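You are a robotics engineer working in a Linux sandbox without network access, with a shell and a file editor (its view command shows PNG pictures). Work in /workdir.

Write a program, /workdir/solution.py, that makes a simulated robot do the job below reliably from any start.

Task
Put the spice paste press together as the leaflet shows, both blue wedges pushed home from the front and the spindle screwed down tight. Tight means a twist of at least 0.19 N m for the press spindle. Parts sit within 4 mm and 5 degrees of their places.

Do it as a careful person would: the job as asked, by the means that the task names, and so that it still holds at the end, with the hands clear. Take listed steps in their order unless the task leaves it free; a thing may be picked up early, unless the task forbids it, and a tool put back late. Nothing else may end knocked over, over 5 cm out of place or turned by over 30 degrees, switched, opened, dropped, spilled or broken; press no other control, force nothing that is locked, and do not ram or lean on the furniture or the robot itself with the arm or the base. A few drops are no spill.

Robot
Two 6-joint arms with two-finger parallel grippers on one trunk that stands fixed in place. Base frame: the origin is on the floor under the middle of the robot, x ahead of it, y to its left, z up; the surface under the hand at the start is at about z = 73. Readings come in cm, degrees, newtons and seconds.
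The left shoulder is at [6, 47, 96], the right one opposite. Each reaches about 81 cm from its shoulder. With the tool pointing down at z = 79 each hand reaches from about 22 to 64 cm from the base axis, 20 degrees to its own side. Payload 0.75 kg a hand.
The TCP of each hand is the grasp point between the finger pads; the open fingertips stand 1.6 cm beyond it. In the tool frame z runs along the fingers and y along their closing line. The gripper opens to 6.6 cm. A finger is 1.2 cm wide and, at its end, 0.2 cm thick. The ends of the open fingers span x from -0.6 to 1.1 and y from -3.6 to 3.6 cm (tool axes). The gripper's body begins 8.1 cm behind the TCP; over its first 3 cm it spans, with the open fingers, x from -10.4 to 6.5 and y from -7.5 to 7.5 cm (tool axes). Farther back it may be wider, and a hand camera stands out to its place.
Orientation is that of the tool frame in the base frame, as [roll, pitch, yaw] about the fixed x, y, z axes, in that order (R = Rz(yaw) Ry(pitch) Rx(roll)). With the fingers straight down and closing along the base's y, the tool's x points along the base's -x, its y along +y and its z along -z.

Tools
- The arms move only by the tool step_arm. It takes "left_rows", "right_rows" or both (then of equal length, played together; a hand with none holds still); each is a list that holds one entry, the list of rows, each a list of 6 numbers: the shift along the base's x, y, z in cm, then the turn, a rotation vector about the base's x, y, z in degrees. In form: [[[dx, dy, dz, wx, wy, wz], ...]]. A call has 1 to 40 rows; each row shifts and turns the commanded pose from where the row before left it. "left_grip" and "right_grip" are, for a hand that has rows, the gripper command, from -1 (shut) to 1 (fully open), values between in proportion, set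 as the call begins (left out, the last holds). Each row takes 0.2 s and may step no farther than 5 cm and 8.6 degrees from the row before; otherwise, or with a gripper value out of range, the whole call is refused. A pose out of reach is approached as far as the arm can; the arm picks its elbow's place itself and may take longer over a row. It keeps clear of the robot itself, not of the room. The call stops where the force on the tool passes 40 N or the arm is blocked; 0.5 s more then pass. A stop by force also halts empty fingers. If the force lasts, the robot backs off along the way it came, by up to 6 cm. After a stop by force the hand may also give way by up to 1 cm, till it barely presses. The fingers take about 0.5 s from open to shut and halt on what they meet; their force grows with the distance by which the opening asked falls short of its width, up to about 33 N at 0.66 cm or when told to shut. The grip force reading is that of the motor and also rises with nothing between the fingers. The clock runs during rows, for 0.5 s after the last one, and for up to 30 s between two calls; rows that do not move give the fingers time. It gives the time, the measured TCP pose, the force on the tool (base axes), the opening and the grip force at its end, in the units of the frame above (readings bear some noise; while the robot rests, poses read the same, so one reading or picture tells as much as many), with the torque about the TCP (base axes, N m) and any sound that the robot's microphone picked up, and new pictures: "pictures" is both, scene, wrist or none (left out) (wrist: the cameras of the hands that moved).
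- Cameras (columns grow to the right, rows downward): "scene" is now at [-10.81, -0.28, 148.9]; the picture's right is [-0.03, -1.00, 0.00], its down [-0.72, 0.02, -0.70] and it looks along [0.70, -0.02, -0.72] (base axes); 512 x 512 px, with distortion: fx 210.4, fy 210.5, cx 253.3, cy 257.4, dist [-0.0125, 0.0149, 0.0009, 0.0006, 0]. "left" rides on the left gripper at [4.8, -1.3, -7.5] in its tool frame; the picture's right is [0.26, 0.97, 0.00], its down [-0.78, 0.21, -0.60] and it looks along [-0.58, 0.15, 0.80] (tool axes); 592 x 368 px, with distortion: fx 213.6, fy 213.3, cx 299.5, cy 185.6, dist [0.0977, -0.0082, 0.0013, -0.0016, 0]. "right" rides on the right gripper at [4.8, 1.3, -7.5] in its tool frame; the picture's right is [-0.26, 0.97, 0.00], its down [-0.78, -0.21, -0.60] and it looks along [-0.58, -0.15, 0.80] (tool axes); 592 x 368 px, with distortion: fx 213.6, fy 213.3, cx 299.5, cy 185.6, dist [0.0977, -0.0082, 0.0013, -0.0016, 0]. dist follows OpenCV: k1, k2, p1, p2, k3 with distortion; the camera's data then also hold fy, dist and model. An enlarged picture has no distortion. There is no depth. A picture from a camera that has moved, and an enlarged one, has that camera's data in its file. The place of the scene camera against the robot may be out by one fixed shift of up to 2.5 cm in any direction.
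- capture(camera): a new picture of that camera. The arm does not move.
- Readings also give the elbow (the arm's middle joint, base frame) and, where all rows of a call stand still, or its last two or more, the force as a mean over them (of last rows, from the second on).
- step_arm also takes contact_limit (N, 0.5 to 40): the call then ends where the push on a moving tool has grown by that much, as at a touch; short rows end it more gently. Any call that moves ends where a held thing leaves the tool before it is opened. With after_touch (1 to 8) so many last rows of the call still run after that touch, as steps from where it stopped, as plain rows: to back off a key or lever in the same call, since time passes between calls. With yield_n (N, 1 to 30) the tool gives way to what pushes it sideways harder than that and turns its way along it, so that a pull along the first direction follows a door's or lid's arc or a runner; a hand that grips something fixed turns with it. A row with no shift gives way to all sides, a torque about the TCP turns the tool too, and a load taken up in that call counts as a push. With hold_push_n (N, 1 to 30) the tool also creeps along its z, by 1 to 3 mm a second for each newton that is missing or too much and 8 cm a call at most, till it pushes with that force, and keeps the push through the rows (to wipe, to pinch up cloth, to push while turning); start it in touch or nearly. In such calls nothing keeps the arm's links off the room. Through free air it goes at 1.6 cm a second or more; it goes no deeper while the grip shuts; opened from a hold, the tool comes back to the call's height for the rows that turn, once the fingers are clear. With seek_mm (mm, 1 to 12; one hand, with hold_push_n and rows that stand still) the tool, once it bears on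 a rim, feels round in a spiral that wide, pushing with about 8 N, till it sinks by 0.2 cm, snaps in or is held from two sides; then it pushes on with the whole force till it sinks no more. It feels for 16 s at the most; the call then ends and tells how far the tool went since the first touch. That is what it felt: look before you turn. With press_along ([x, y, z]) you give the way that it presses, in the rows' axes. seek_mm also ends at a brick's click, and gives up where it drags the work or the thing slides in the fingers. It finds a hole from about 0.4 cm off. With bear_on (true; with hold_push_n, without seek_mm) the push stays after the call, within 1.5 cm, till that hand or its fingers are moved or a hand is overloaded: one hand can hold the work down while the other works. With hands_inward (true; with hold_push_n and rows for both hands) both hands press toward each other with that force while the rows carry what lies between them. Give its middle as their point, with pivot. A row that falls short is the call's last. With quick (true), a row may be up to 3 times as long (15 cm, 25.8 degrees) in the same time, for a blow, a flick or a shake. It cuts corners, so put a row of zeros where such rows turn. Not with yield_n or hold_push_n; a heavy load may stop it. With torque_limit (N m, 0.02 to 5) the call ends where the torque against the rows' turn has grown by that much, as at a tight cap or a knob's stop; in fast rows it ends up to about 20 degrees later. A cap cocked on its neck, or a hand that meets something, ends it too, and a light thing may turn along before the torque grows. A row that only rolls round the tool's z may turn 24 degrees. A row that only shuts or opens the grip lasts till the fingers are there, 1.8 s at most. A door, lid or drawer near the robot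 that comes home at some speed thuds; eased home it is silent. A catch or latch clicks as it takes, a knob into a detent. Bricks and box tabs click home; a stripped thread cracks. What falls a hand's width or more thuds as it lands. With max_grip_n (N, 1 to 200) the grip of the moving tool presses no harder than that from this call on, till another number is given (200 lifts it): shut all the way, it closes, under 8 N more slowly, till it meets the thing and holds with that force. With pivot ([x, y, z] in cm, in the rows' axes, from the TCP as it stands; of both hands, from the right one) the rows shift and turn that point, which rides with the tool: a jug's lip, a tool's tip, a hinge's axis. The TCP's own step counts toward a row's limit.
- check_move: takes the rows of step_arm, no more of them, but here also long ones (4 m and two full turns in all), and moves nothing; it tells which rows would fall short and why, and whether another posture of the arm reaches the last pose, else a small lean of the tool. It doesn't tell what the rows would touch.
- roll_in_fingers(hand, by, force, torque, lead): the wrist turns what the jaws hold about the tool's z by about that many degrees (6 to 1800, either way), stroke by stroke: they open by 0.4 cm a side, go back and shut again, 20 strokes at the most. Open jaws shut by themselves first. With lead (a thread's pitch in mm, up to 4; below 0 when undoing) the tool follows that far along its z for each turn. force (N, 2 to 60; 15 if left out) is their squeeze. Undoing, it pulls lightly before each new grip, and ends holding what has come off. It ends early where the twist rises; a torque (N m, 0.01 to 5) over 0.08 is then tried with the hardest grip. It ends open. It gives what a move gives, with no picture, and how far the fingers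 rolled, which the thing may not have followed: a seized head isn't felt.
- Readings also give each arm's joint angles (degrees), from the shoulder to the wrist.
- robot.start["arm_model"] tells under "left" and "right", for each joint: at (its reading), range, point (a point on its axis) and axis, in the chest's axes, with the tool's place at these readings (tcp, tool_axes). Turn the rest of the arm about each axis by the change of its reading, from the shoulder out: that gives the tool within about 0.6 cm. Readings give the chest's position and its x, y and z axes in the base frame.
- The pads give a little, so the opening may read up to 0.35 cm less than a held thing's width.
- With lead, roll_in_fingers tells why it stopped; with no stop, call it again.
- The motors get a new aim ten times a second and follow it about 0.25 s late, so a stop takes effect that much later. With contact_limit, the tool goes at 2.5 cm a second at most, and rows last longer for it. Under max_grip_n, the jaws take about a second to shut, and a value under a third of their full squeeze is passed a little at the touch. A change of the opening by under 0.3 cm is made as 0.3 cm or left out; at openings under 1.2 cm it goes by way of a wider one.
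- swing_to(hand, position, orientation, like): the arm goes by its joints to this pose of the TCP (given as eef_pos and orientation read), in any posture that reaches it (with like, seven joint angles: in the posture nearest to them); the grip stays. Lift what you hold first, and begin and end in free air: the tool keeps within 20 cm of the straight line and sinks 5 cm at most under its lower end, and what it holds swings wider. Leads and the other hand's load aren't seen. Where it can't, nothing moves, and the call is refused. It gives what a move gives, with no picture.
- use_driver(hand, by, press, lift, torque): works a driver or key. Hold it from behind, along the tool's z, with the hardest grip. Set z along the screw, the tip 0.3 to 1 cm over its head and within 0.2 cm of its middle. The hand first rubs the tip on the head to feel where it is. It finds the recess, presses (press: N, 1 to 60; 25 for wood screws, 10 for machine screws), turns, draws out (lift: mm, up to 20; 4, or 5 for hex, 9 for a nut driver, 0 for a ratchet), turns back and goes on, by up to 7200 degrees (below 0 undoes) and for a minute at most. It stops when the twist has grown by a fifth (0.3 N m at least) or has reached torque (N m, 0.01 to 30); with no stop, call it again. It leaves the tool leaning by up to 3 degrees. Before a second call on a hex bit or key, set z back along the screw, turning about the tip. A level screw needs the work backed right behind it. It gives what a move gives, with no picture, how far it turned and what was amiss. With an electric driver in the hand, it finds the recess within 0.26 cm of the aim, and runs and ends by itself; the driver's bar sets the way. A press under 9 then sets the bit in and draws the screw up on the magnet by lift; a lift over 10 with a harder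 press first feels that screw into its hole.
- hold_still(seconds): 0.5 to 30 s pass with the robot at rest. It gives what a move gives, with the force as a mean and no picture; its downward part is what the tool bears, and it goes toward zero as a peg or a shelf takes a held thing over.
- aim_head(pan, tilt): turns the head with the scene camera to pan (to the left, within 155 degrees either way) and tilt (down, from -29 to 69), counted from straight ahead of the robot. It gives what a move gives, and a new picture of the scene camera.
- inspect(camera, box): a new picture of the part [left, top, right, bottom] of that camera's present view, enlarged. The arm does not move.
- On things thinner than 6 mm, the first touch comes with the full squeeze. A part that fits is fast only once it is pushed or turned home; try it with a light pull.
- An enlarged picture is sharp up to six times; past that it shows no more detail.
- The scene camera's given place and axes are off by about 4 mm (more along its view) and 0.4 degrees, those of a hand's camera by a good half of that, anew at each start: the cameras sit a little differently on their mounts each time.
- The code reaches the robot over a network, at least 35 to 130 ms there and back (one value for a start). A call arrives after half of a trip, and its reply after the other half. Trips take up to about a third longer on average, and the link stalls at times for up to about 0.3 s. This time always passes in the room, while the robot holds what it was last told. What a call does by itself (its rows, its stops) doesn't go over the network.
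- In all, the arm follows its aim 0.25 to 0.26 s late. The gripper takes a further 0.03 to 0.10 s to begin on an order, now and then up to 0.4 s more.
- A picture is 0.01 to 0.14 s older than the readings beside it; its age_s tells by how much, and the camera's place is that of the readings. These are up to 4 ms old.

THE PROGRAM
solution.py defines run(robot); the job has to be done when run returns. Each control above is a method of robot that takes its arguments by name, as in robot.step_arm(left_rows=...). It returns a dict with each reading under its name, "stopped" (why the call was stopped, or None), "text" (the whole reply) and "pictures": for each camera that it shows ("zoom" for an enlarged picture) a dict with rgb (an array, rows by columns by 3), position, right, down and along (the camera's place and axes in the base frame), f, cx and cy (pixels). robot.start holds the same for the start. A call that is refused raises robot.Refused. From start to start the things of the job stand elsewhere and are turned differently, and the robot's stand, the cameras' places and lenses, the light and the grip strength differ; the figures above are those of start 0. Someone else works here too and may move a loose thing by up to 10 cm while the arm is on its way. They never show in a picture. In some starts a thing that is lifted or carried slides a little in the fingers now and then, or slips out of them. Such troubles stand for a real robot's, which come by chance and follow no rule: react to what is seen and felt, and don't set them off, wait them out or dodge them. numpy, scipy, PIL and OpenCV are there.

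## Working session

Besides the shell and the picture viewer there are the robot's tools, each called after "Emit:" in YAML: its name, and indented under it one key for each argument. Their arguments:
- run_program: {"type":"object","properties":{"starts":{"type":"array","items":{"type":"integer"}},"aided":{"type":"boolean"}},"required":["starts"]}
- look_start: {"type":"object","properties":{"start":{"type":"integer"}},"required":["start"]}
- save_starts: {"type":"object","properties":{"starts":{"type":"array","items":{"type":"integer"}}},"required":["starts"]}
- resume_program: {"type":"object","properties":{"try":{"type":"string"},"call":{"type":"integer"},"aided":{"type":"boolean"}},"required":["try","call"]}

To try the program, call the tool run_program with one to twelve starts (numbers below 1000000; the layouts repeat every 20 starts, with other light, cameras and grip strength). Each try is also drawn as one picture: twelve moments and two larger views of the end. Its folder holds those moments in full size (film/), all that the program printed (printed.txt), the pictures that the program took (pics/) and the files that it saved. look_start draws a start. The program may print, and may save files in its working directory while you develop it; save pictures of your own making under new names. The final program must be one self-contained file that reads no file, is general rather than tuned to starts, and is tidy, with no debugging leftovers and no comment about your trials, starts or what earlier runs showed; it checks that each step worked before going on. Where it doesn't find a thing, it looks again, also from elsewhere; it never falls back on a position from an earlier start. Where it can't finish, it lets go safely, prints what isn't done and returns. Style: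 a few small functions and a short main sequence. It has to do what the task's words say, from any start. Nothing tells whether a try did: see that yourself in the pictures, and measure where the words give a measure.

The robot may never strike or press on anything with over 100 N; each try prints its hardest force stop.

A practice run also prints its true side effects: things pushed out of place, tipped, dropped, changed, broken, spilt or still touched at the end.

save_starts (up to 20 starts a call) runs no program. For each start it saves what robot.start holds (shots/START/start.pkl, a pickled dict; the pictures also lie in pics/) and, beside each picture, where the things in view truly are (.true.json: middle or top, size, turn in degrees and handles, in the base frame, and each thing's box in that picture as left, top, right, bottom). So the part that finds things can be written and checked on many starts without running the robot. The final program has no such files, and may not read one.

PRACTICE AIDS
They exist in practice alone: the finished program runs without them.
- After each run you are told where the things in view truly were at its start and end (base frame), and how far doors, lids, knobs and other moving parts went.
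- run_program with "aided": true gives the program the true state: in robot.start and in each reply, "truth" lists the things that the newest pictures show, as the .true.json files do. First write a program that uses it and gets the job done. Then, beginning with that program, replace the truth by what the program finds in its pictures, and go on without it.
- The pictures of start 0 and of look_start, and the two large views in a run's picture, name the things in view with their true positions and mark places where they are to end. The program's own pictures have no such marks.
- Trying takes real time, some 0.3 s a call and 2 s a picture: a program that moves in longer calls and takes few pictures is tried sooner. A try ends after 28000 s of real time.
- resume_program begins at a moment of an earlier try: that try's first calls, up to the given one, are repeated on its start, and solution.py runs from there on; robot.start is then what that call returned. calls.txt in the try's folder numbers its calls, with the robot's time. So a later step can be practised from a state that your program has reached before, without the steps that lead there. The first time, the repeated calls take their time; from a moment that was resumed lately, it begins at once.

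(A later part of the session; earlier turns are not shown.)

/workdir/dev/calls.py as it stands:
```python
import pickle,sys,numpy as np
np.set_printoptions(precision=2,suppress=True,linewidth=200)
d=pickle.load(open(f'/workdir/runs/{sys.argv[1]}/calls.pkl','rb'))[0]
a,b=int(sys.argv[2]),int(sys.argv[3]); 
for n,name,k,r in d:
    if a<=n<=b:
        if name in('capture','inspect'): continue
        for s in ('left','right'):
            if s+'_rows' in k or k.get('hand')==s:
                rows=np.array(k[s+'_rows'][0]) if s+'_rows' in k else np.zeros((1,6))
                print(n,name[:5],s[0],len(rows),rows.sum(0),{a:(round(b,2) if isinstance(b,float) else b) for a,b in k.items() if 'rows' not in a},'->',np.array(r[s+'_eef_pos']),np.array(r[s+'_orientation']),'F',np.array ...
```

View /tmp/a.jpg

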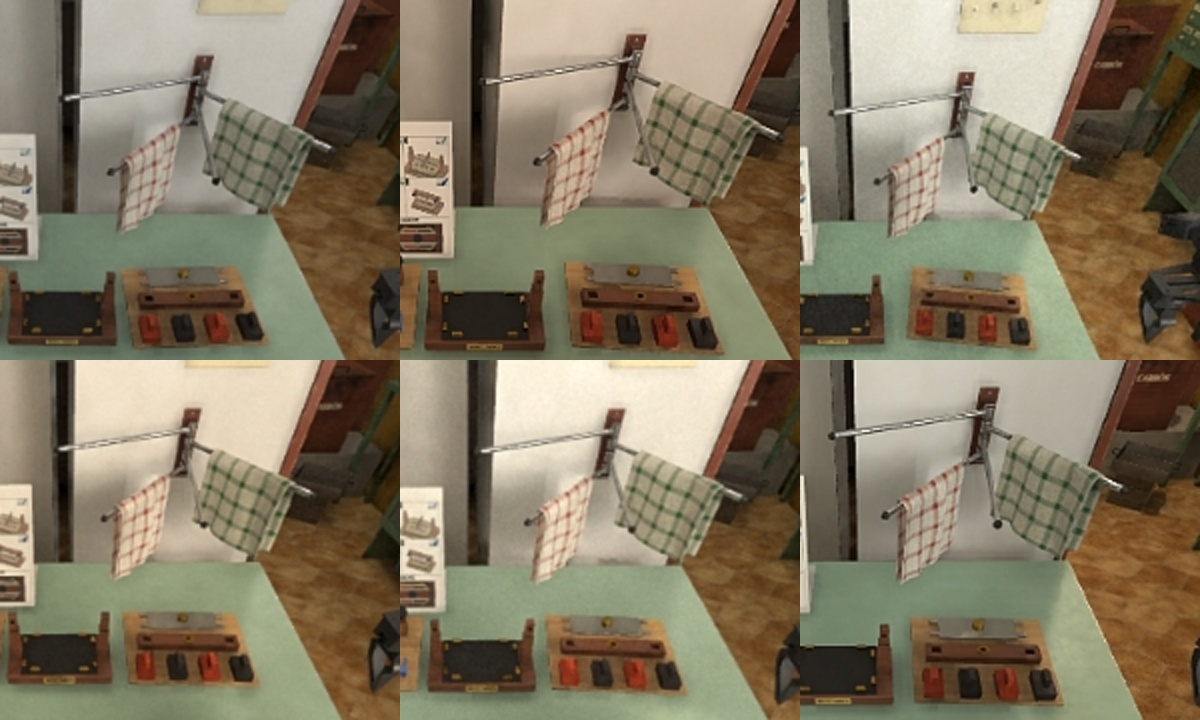

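```bash
cd /workdir; for s in 20 26 22 24 23; do echo "== $s"; awk '/== tight/{p=1} p' runs/035_start$s/log.txt | grep -v "look@\|File\|~\|\^\|^    [a-z]" | sed 's/moufra.*prebea/.../; s/array//g' | cut -c1-250 | head -12; done; grep -h "grip pressure" runs/035_start2?/log.txt | cut -c1-200
```

```text
== 20
tight True -0.72 -0.70 == tight: call 1211 t=2826s
   truth base [33.3, 3.3] -1; ... -0.0 0.0 85.3 y0 t0; locwed 0.2 -10.0 87.1 y-1 t0; locwed -0.1 9.9 87.1 y-2 t0; prespi -0.0 0.0 86.6 y0 t0;
grip base left at [0.   9.82 5.6 ] x [ 0.    0.5  -0.87] z [ 0.   -0.87 -0.5 ] q [ -30.   36.  124. -107.   53.  155.] [-21.  54.  79. -79.  56. 120.] cost 3.21
grip base right at [ 0.   -9.82  5.6 ] x [ 0.   -0.5  -0.87] z [ 0.    0.87 -0.5 ] q [  40.   38.  117.  116.   48. -156.] [  25.   56.   73.   80.   55. -121.] cost 3.42
Looking again: the fingers do not hold the base
== lost: call 1241 t=2905s
   truth base [33.3, 3.3] -1; ... -0.0 0.0 85.3 y0 t0; locwed 0.2 -10.0 87.1 y-1 t0; locwed -0.1 9.9 87.1 y-2 t0; prespi -0.0 0.0 86.6 y0 t0;
Traceback (most recent call last):
ValueError: cannot reshape  of size 0 into shape (0,newaxis,2)

EXC ValueError('cannot reshape  of size 0 into shape (0,newaxis,2)')
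real time 2929 {'step_arm': 2364, 'capture': 182, 'aim_head': 2, 'inspect': 148}
== 26
tight True -0.67 -0.69 == tight: call 779 t=1909s
   truth base [31.9, 2.1] -1; ... 0.0 0.0 85.3 y0 t0; locwed 0.1 -10.0 87.1 y0 t0; locwed -0.1 10.0 87.1 y-1 t0; prespi 0.0 0.0 86.6 y-1 t0;
grip base left at [0.   9.82 5.6 ] x [ 0.    0.5  -0.87] z [ 0.   -0.87 -0.5 ] q [ -33.   36.  124. -108.   53.  158.] [-21.  55.  77. -78.  58. 122.] cost 3.47
grip base right at [ 0.   -9.82  5.6 ] x [ 0.   -0.5  -0.87] z [ 0.    0.87 -0.5 ] q [  41.   37.  121.  116.   49. -156.] [  26.   57.   73.   77.   54. -117.] cost 3.36
Looking again: the fingers do not hold the base
== lost: call 808 t=1970s
   truth base [31.9, 2.1] -1; ... 0.0 0.0 85.3 y0 t0; locwed 0.1 -10.0 87.1 y0 t0; locwed -0.1 10.0 87.1 y-1 t0; prespi 0.0 0.0 86.6 y-1 t0;
Traceback (most recent call last):
ValueError: cannot reshape  of size 0 into shape (0,newaxis,2)

EXC ValueError('cannot reshape  of size 0 into shape (0,newaxis,2)')
real time 1994 {'step_arm': 1588, 'capture': 132, 'aim_head': 2, 'inspect': 86}
== 22
tight True -0.70 -0.73 == tight: call 853 t=2038s
   truth base [34.4, 2.4] 0; ... 0.0 0.0 85.3 y-1 t0; locwed -0.1 -10.0 87.1 y3 t0; locwed -0.1 10.0 87.1 y0 t0; prespi 0.0 0.0 86.6 y28 t0;
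grip base left at [0.   9.87 5.62] x [ 0.    0.38 -0.92] z [ 0.   -0.92 -0.38] q [ -29.   41.  122. -112.   61.  163.] [-19.  57.  79. -88.  61. 131.] cost 3.57
grip base right at [ 0.   -9.87  5.62] x [ 0.   -0.38 -0.92] z [ 0.    0.92 -0.38] q [  35.   43.  115.  118.   59. -160.] [  23.   60.   72.   89.   61. -127.] cost 3.35
slid [(([-0.86, -0.22,  0.03,  0.04,  0.53, -1.44]), 2.58, ([-22.7,  10.6,  15.2])), (([-0.61,  0.37, -0.37, -0.4 ,  0.04,  0.91]), 2.58, ([-22.5, -11.2,  10.1]))]
  base off [-0.77  0.02 -0.    0.   -0.    0.22]
== back: call 880 t=2104s
   truth base [51.2, 2.0] 0; ... 0.0 0.0 85.3 y0 t0; locwed 0.1 -10.0 87.1 y4 t0; locwed -0.2 10.0 87.1 y2 t0; prespi 0.0 0.0 86.6 y29 t0;
real time 2119 {'step_arm': 1650, 'capture': 151, 'aim_head': 2, 'inspect': 104}
== 24
tight True -0.71 -0.69 == tight: call 806 t=1957s
   truth base [32.9, 2.9] -3; ... 0.1 0.1 85.3 y0 t0; locwed 0.1 -10.0 87.1 y4 t0; locwed 0.1 9.9 87.1 y0 t0; prespi 0.1 0.1 86.6 y0 t0;
grip base left at [0.   9.87 5.62] x [ 0.    0.38 -0.92] z [ 0.   -0.92 -0.38] q [ -29.   41.  121. -108.   62.  163.] [-18.  65.  60. -80.  65. 120.] cost 3.94
grip base right at [ 0.   -9.87  5.62] x [ 0.   -0.38 -0.92] z [ 0.    0.92 -0.38] q [  40.   41.  121.  126.   56. -163.] [  22.   67.   56.   81.   60. -114.] cost 4.02
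slid [(([-0.81,  0.31, -0.24,  0.18,  0.4 , -1.87]), 2.58, ([-27. ,  11. ,  13.3])), (([-0.77,  1.02,  0.01,  0.86,  0.08,  1.3 ]), 2.58, ([-30.9, -14.6,  15.8]))]
slid [(([-0.82,  0.3 , -0.23,  0.18,  0.44, -2.06]), 2.58, ([-20.8,  12.6,  11.8])), (([-0.78,  1.01,  0.03,  0.86,  0.12,  1.39]), 2.58, ([ 0.5,  2.3, -2.6]))]
slid [(([-0.83,  0.29, -0.24,  0.28,  0.4 , -2.17]), 2.58, ([-16.6,  12. ,   4.8])), (([-0.78,  1.01,  0.03,  0.86,  0.04,  1.2 ]), 2.58, ([ 3.8,  3.9, -2.9]))]
slid [(([-0.81,  0.29, -0.24,  0.38,  0.36, -2.07]), 2.58, ([-18. ,  11.3,   5.6])), (([-0.77,  1.02,  0.03,  0.76,  0.05,  1.2 ]), 2.58, ([-0.7,  1. , -1. ]))]
  base off [-0.83  0.74 -0.    0.    0.   -0.08]
== back: call 839 t=2046s
   truth base [56.2, 2.7] 0; ... 0.0 0.1 85.3 y0 t0; locwed 0.0 -10.0 87.1 y4 t0; locwed 0.0 10.0 87.1 y0 t0; prespi 0.0 0.1 86.6 y0 t0;
real time 2060 {'step_arm': 1621, 'capture': 139, 'aim_head': 2, 'inspect': 99}
== 23
tight True -0.71 -0.74 == tight: call 780 t=1772s
   truth base [32.8, 2.7] -2; ... -0.0 0.1 85.3 y0 t0; locwed -0.1 -9.9 87.1 y0 t0; locwed 0.0 10.1 87.1 y1 t0; prespi -0.0 0.1 86.6 y0 t0;
grip base left at [0.   9.82 5.6 ] x [ 0.    0.5  -0.87] z [ 0.   -0.87 -0.5 ] q [ -31.   37.  122. -106.   55.  157.] [ -24.   35.  126. -101.   57.  160.] cost 3.56
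slid [(([-0.46, -0.69, -0.05,  0.12,  0.  , -0.85]), 2.58, ([  5.7, -15.9, -14.7]))]
  base off [-0.44 -0.54 -0.   -0.    0.    0.11]
grip base left at [0.   9.82 5.6 ] x [ 0.    0.5  -0.87] z [ 0.   -0.87 -0.5 ] q [ -26.   35.  127. -102.   58.  160.] [-16.  53.  82. -77.  62. 127.] cost 3.61
grip base right at [ 0.   -9.87  5.62] x [ 0.   -0.38 -0.92] z [ 0.    0.92 -0.38] q [  44.   43.  115.  128.   53. -159.] [  28.   62.   65.   90.   55. -120.] cost 3.67
slid [(([-0.74,  0.02, -0.43,  0.78,  0.36, -1.61]), 2.58, ([-19.4,   7.7,  10.5])), (([-1.11,  0.67, -0.11,  0.32,  0.4 ,  0.97]), 2.58, ([-25. , -14.9,  13.5]))]
slid [(([-0.74,  0.  , -0.44,  0.97,  0.4 , -1.69]), 2.58, ([-16.6,   7.2,   4.1])), (([-1.11,  0.68, -0.12,  0.24,  0.7 ,  1.39]), 2.58, ([-25.1, -16.1,  14.1]))]
slid [(([-0.74,  0.  , -0.44,  0.97,  0.45, -1.88]), 2.58, ([-12.1,   7.9,   3.6])), (([-1.11,  0.69, -0.12,  0.14,  0.72,  1.49]), 2.58, ([-17.6, -10. ,   5.7]))]
slid [(([-0.74,  0.  , -0.44,  1.07,  0.44, -1.87]), 2.58, ([-6.3,  5.7,  2.5])), (([-1.1 ,  0.69, -0.12,  0.03,  0.66,  1.6 ]), 2.58, ([-25.3, -13. ,   8.2]))]
  base off [-1.02  0.3  -0.    0.   -0.   -1.03]
grip pressure plate right at [0.3  0.   2.68] x [-0.87  0.    0.5 ] z [-0.5   0.   -0.87] q [  20.   54.   67.  -16.   33. -152.] [29. 41. 96. 16. 72. 18.] cost 0.96
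grip pressure plate right at [ 0.   -0.35  2.85] x [0. 1. 0.] z [ 0.  0. -1.] q [ 36.  26. 120.   2.  36. 123.] [ 60.  52.  49.   2.  80. 147.] cost 0.30
grip pressure plate right at [ 0.   -0.35  2.85] x [0. 1. 0.] z [ 0.  0. -1.] q [ 36.  26. 120.   2.  36. 123.] [ 60.  53.  48.   2.  80. 147.] cost 0.30
grip pressure plate right at [0.32 0.   2.72] x [-0.92  0.    0.38] z [-0.38  0.   -0.92] q [  11.   51.   69.   -7.   37. -156.] [ 19.  32. 111.  11.  57.  16.] cost 1.05
grip pressure plate right at [ 0.   -0.35  2.85] x [0. 1. 0.] z [ 0.  0. -1.] q [ 24.  22. 129.   2.  28. 116.] [ 59.  51.  52.   2.  76. 154.] cost 0.30
grip pressure plate right at [ 0.   -0.35  2.85] x [0. 1. 0.] z [ 0.  0. -1.] q [ 24.  21. 128.   3.  29. 116.] [ 59.  51.  51.   2.  76. 154.] cost 0.30
grip pressure plate right at [0.28 0.   3.06] x [-0.79  0.   -0.61] z [ 0.61  0.   -0.79] q [ 21.  53.  70. -26.  25.  39.] [  50.   26.  137. -105.   32.  152.] cost 0.98
grip pressure plate right at [ 0.   -0.35  2.85] x [0. 1. 0.] z [ 0.  0. -1.] q [ 35.  27. 119.   1.  37. 124.] [ 59.  53.  48.   1.  82. 148.] cost 0.30
grip pressure plate right at [ 0.   -0.35  2.85] x [0. 1. 0.] z [ 0.  0. -1.] q [ 35.  27. 118.   1.  37. 124.] [ 59.  53.  48.   1.  81. 149.] cost 0.30
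grip pressure plate right at [0.28 0.   3.06] x [-0.79  0.   -0.61] z [ 0.61  0.   -0.79] q [ 22.  54.  70. -37.  30.  61.] [  50.   25.  140. -106.   30.  156.] cost 0.90
grip pressure plate right at [ 0.   -0.35  2.85] x [0. 1. 0.] z [ 0.  0. -1.] q [ 34.  25. 122.   2.  34. 125.] [ 60.  50.  53.   2.  77. 152.] cost 0.30
grip pressure plate right at [ 0.   -0.35  2.85] x [0. 1. 0.] z [ 0.  0. -1.] q [ 34.  25. 121.   2.  34. 125.] [ 60.  50.  53.   2.  77. 152.] cost 0.30
grip pressure plate right at [0.28 0.   2.64] x [-0.79  0.    0.61] z [-0.61  0.   -0.79] q [  19.   59.   60.  -27.   28. -138.] [25. 51. 79. 15. 85. 21.] cost 1.42
grip pressure plate right at [ 0.   -0.35  2.85] x [0. 1. 0.] z [ 0.  0. -1.] q [ 32.  30. 111.   0.  38. 124.] [ 61.  51.  52.   0.  77. 154.] cost 0.30
grip pressure plate right at [ 0.   -0.35  2.85] x [0. 1. 0.] z [ 0.  0. -1.] q [ 32.  31. 111.   0.  39. 123.] [ 61.  51.  52.   0.  77. 153.] cost 0.30
grip pressure plate right at [0.28 0.   3.06] x [-0.79  0.   -0.61] z [ 0.61  0.   -0.79] q [ 21.  52.  73. -34.  26.  50.] [  51.   24.  140. -106.   31.  155.] cost 0.91
grip pressure plate right at [ 0.   -0.35  2.85] x [0. 1. 0.] z [ 0.  0. -1.] q [ 35.  25. 122.   0.  35. 127.] [ 60.  49.  56.   0.  77. 152.] cost 0.30
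grip pressure plate right at [ 0.   -0.35  2.85] x [0. 1. 0.] z [ 0.  0. -1.] q [ 35.  25. 121.   0.  36. 126.] [ 60.  49.  56.   0.  77. 151.] cost 0.30
grip pressure plate right at [0.28 0.   3.06] x [-0.79  0.   -0.61] z [ 0.61  0.   -0.79] q [ 22.  54.  70. -35.  25.  49.] [  45.   27.  133. -111.   28.  149.] cost 0.97
grip pressure plate right at [ 0.   -0.35  2.85] x [0. 1. 0.] z [ 0.  0. -1.] q [ 32.  30. 112.  -2.  40. 123.] [ 62.  49.  55.  -2.  77. 153.] cost 0.30
grip pressure plate right at [ 0.   -0.35  2.85] x [0. 1. 0.] z [ 0.  0. -1.] q [ 31.  30. 111.  -2.  40. 121.] [ 62.  48.  57.  -2.  76. 152.] cost 0.30
grip pressure plate right at [0.28 0.   2.64] x [-0.79  0.    0.61] z [-0.61  0.   -0.79] q [  15.   57.   64.  -29.   26. -141.] [16. 49. 82.  8. 86. 13.] cost 1.27
grip pressure plate right at [ 0.   -0.35  2.85] x [0. 1. 0.] z [ 0.  0. -1.] q [ 21.  28. 116.  -2.  36. 112.] [ 61.  50.  54.  -3.  76. 153.] cost 0.30
grip pressure plate right at [ 0.   -0.35  2.85] x [0. 1. 0.] z [ 0.  0. -1.] q [ 21.  29. 116.  -3.  36. 112.] [ 61.  50.  53.  -3.  77. 153.] cost 0.30
grip pressure plate right at [0.28 0.   2.64] x [-0.79  0.    0.61] z [-0.61  0.   -0.79] q [  15.   57.   63.  -25.   27. -129.] [14. 45. 91. 14. 81. 17.] cost 1.29
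grip pressure plate right at [0.   0.35 2.85] x [ 0. -1.  0.] z [ 0.  0. -1.] q [ 20.  25. 122.   4.  33. -62.] [ 61.  51.  52.   5.  77. -22.] cost 0.30
grip pressure plate right at [0.   0.35 2.85] x [ 0. -1.  0.] z [ 0.  0. -1.] q [ 20.  25. 122.   5.  33. -63.] [ 61.  51.  52.   5.  77. -22.] cost 0.30
grip pressure plate right at [-0.28  0.    3.06] x [ 0.79  0.   -0.61] z [-0.61  0.   -0.79] q [ 24.  55.  66. -34.  30.  57.] [  28.   43.   94.   17.   79. -156.] cost 1.00
grip pressure plate right at [ 0.   -0.35  2.85] x [0. 1. 0.] z [ 0.  0. -1.] q [ 37.  25. 121.  -0.  35. 132.] [ 62.  53.  47.   0.  81. 157.] cost 0.37
```

```bash
cd /workdir; for s in 20 22 23 24 26 28; do echo "== $s"; grep -A1 "== mounted wedge\|== mounted spindle\|== tight\|== back" runs/035_start$s/log.txt | grep truth | grep -o "locwed[^;]*;\|base [^;]*;" | tr '\n' ' ' | sed 's/base/\nbase/g; s/locwed//g'; echo; done; grep "feel\|stroke" runs/035_start22/log.txt | tail -22 | cut -c1-80 | tr '\n' ';'
```

```text
== 20

base [33.8, 3.0] 1;  0.0 -9.9 87.1 y0 t0; 
base [33.8, 3.0] 1;  0.0 -9.9 87.1 y0 t0;  0.1 10.1 87.1 y0 t0; 
base [33.8, 3.0] 1;  0.0 -9.9 87.1 y0 t0;  0.1 10.1 87.1 y0 t0; 
base [33.3, 3.3] -1;  0.2 -10.0 87.1 y-1 t0;  -0.1 9.9 87.1 y-2 t0; 
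== 22

base [34.4, 2.4] 0;  0.1 -10.0 87.1 y0 t0; 
base [34.4, 2.4] 0;  0.1 -10.0 87.1 y0 t0;  0.2 9.9 87.1 y0 t0; 
base [34.4, 2.4] 0;  0.0 -9.9 87.1 y1 t0;  0.0 10.0 87.1 y0 t0; 
base [34.4, 2.4] 0;  -0.1 -10.0 87.1 y3 t0;  -0.1 10.0 87.1 y0 t0; 
base [51.2, 2.0] 0;  0.1 -10.0 87.1 y4 t0;  -0.2 10.0 87.1 y2 t0; 
== 23

base [33.2, 2.5] 0;  0.1 -10.0 87.1 y0 t0; 
base [33.2, 2.5] 0;  0.1 -10.0 87.1 y0 t0;  0.1 9.9 87.1 y0 t0; 
base [33.2, 2.5] 0;  0.1 -10.0 87.1 y-1 t0;  0.1 9.9 87.1 y0 t0; 
base [32.8, 2.7] -2;  -0.1 -9.9 87.1 y0 t0;  0.0 10.1 87.1 y1 t0; 
base [51.0, 7.3] -1;  -0.0 -9.9 87.1 y0 t0;  0.0 10.0 87.1 y2 t0; 
== 24

base [33.4, 2.6] -1;  0.1 -9.9 87.1 y0 t0; 
base [33.4, 2.6] -1;  0.1 -9.9 87.1 y0 t0;  0.1 10.0 87.1 y0 t0; 
base [33.4, 2.6] -1;  -0.0 -10.1 87.1 y0 t0;  0.0 10.0 87.1 y0 t0; 
base [32.9, 2.9] -3;  0.1 -10.0 87.1 y4 t0;  0.1 9.9 87.1 y0 t0; 
base [56.2, 2.7] 0;  0.0 -10.0 87.1 y4 t0;  0.0 10.0 87.1 y0 t0; 
== 26

base [32.0, 2.0] 0;  0.1 -10.0 87.1 y0 t0; 
base [32.0, 2.0] 0;  0.1 -9.9 87.1 y0 t0;  0.2 9.9 87.1 y0 t0; 
base [32.0, 2.0] 0;  0.0 -10.0 87.1 y3 t0;  0.1 9.9 87.1 y-1 t0; 
base [31.9, 2.1] -1;  0.1 -10.0 87.1 y0 t0;  -0.1 10.0 87.1 y-1 t0; 
== 28

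base [31.9, 2.9] 1;  0.1 -10.0 87.1 y0 t0; 
stroke 272 4.1 0.10918784715692718 [-0.01  0.01  0.29 -0.14  0.08 88.41];stroke 239 4.07 0.19158046861208392 [  -0.01   -0.02    0.08    0.09   -0.23 -14;stroke 240 4.14 0.14148724480412037 [  0.    -0.03  -0.12  -0.23  -0.22 -27.92];stroke 240 4.22 0.08987414201289445 [-0.   -0.03 -0.33 -0.39  0.08 93.11];stroke 240 4.26 0.1423643203515142 [  -0.01   -0.02   -0.53    0.29   -0.62 -145;   feel 87.6 0.04 4.18;   feel 87.8 0.21 4.18;   feel 88.2 0.35 4.18;   feel 89.1 0.38 4.18;   feel 90.0 0.34 4.18;   feel 90.8 0.42 4.18;   feel 92.6 0.36 4.18;   feel 93.1 0.40 4.18;   feel 94.0 0.40 4.18;   feel 95.3 0.42 4.18;   feel 96.2 0.37 4.18;   feel 97.2 0.36 4.18;   feel 97.2 0.64 4.18;stroke 219 4.18 0.6389753424178405 [-0.   -0.03 -0.7  -0.36 -0.28 -3.74];
```

```bash
cd /workdir; python3 dev/calls.py 035_start26 786 803 | cut -c1-190; python3 dev/calls.py 035_start20 1230 1235 | cut -c1-190; awk '/== tight/{p=1} p' runs/035_start26/log.txt | grep "look@" | cut -c1-150; ls runs/035_start26/look079* runs/035_start26/look080*
```

```text
786 step_ l 5 [-0.21 -4.37 -2.34  0.2  -0.33  0.14] {} -> [32.67 14.21 80.66] [-179.1   61.5   89. ] F [-4.7  3.2  4.3] w 4.8 
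788 step_ l 4 [-0.07 -2.74 -1.45  0.1  -0.2  -0.81] {} -> [32.59 11.35 78.9 ] [-179.7   61.2   87.5] F [-4.2  3.3  4.6] w 4.8 
789 step_ l 5 [ 0.28 -0.02  1.81 -1.36 -1.28 -0.02] {} -> [32.61 11.29 79.38] [-179.9   61.7   87.3] F [ 5.4 -4.6 -7. ] w 4.8 
790 step_ l 4 [-0.25  0.28 -1.06  1.09  0.9   0.11] {} -> [32.68 11.47 79.37] [179.6  61.6  86.8] F [ 2.  -2.6 -0.8] w 4.8 
791 step_ l 3 [ 0.04 -0.24  0.13 -0.18 -0.08 -0.05] {} -> [32.59 11.41 79.29] [179.7  61.4  86.8] F [ 0.7  0.8 -0.1] w 4.8 
793 step_ r 1 [0 0 0 0 0 0] {'right_grip': 0.45} -> [ 22.54 -45.67 104.07] [-177.5    1.3  178.8] F [0.3 0.1 0.1] w 4.82 
794 step_ r 40 [  7.33  31.56 -22.33  78.98 -31.44  62.8 ] {} -> [ 29.96 -14.12  81.9 ] [176.6  60.3 -90.6] F [2.4 1.  2.6] w 4.82 
795 step_ r 5 [ 1.87  0.26  2.53  1.51 -2.9  -1.27] {} -> [ 30.94 -14.23  82.9 ] [178.2  60.6 -90.2] F [-2.7 -1.5 -5.9] w 4.82 
797 step_ r 7 [-0.62  4.27 -4.32 -1.17  1.83  0.14] {} -> [30.92 -9.92 79.68] [177.2  60.3 -91.5] F [-5.2 -4.9  5.2] w 4.82 
798 step_ r 5 [ 0.56  0.38  2.05  1.43 -2.22  0.22] {} -> [31.03 -9.8  80.25] [179.2  60.5 -89.2] F [-2.4 -1.  -5.2] w 4.82 
800 step_ r 6 [-0.54  2.28 -3.38 -1.5   2.23  0.01] {} -> [30.9  -7.32 78.29] [178.1  60.  -90.2] F [-4.3 -6.3  5.2] w 4.82 
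801 step_ r 5 [ 0.67  0.44  2.18  1.91 -2.01  0.05] {} -> [31.17 -7.07 78.88] [179.2  60.6 -89.1] F [ 1.3  0.1 -5.7] w 4.82 
802 step_ r 6 [-0.88 -0.75 -2.32 -2.12  2.51 -0.13] {} -> [31.1  -7.24 78.51] [178.1  60.3 -90.6] F [1.7 1.4 2.9] w 4.82 
1230 step_ r 5 [ 0.35  0.53  2.1   1.59 -2.15  0.31] {} -> [34.01 -8.93 80.91] [-176.3   61.4  -87. ] F [ 0.   0.7 -4.6] w 4.85 
1232 step_ r 6 [-0.29  2.33 -3.55 -1.52  1.87 -0.09] {} -> [34.02 -6.4  78.82] [-177.2   61.1  -87.8] F [-4.9 -4.9  5. ] w 4.85 
1233 step_ r 5 [ 0.25  0.26  1.98  1.47 -1.46 -0.06] {} -> [34.2  -6.22 79.35] [-176.7   61.6  -88. ] F [ 5.3  3.8 -6.5] w 4.85 
1234 step_ r 5 [-0.53 -0.61 -2.18 -1.65  1.91  0.22] {} -> [33.89 -6.44 78.87] [-176.6   61.2  -87.5] F [1.2 1.7 3.3] w 4.85 
1235 step_ r 4 [ 0.64  0.49  1.35  1.16 -1.2  -0.14] {} -> [34.   -6.31 79.02] [-176.8   61.4  -87.5] F [-3.9 -2.5 -0.9] w 4.85 
    look@785 l [0.75/701] d[ 0.14  0.12 -0.02 -0.46 -0.21 -0.01] s[0.36 0.68]
    look@787 l [0.75/677] d[ 0.05  0.03 -0.04 -0.07 -0.28 -0.16] s[0.17 0.41]
    look@792 l [0.73/533] d[ 0.01 -0.05 -0.01 -0.07  0.05  0.09] s[0.13 0.34]
    look@796 r [0.76/755] d[ 0.01 -0.11 -0.08  0.09  0.09  0.18] s[0.32 0.69]
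    look@799 r [0.75/685] d[ 0.01 -0.02 -0.02  0.02 -0.13  0.03] s[0.17 0.4 ]
    look@803 r [0.74/489] d[ 0.03 -0.02  0.05  0.17  0.08 -0.02] s[0.14 0.34]
runs/035_start26/look0792.jpg
runs/035_start26/look0796.jpg
runs/035_start26/look0799.jpg
runs/035_start26/look0803.jpg
```

```bash
cd /workdir; python3 dev/calls.py 035_start26 804 806 | cut -c1-190; python3 dev/calls.py 035_start20 1237 1239 | cut -c1-190; python3 - <<'E'
import cv2,numpy as np
a=[cv2.resize(cv2.imread(f'runs/035_start26/look{n:04d}.jpg'),None,fx=.75,fy=.75,interpolation=cv2.INTER_AREA) for n in (792,803)]
cv2.imwrite('/tmp/a.jpg',np.hstack(a))
E
```

```text
804 step_ l 1 [0 0 0 0 0 0] {'left_grip': -1.0, 'right_grip': -1.0} -> [32.61 11.38 79.32] [179.6  61.3  86.7] F [-1.4  0.  -0.2] w 3.97 
804 step_ r 1 [0 0 0 0 0 0] {'left_grip': -1.0, 'right_grip': -1.0} -> [31.06 -7.23 78.46] [178.3  60.3 -90.3] F [2.9 2.5 4. ] w 2.58 
805 step_ l 4 [ 0.08 -0.04  0.15 -0.08 -0.36 -0.12] {} -> [32.62 11.38 79.32] [179.6  61.4  86.7] F [-2.1  1.4 -0.9] w 3.97 
805 step_ r 4 [ 0.4   0.36  0.95  0.92 -1.21 -0.06] {} -> [31.06 -7.22 78.45] [178.4  60.3 -90.3] F [-0.9 -0.3 -2.6] w 2.58 
806 step_ l 1 [0 0 0 0 0 0] {'left_grip': 0.6, 'right_grip': 0.18} -> [32.62 11.37 79.33] [179.5  61.4  86.6] F [-1.  -0.5 -1. ] w 5.27 
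806 step_ r 1 [0 0 0 0 0 0] {'left_grip': 0.6, 'right_grip': 0.18} -> [31.06 -7.22 78.46] [178.4  60.3 -90.2] F [-0.2 -1.1 -1.6] w 3.88 
1237 step_ l 1 [0 0 0 0 0 0] {'left_grip': -1.0, 'right_grip': -1.0} -> [33.88 12.77 79.03] [-175.5   60.2   93.5] F [-3.5  0.7 -0.2] w 3.96 
1237 step_ r 1 [0 0 0 0 0 0] {'left_grip': -1.0, 'right_grip': -1.0} -> [34.03 -6.32 79.03] [-176.7   61.4  -87.4] F [-0.1 -0.5  0.1] w 2.59 
1238 step_ l 3 [-0.15 -0.16  0.08 -0.07 -0.07 -0.5 ] {} -> [33.88 12.77 79.03] [-175.5   60.2   93.5] F [-1.2  3.  -0.5] w 3.96 
1238 step_ r 3 [-0.2  -0.05 -0.17 -0.15  0.12  0.16] {} -> [34.03 -6.32 79.03] [-176.7   61.4  -87.3] F [-1.3 -1.2 -0.6] w 2.59 
1239 step_ l 1 [0 0 0 0 0 0] {'left_grip': 0.59, 'right_grip': 0.18} -> [33.78 12.69 79.03] [-175.7   60.2   93.1] F [-0.8  1.2 -1.4] w 5.11 
1239 step_ r 1 [0 0 0 0 0 0] {'left_grip': 0.59, 'right_grip': 0.18} -> [34.01 -6.32 79.03] [-176.7   61.3  -87.2] F [-1.  -0.5 -1.8] w 3.89 
```

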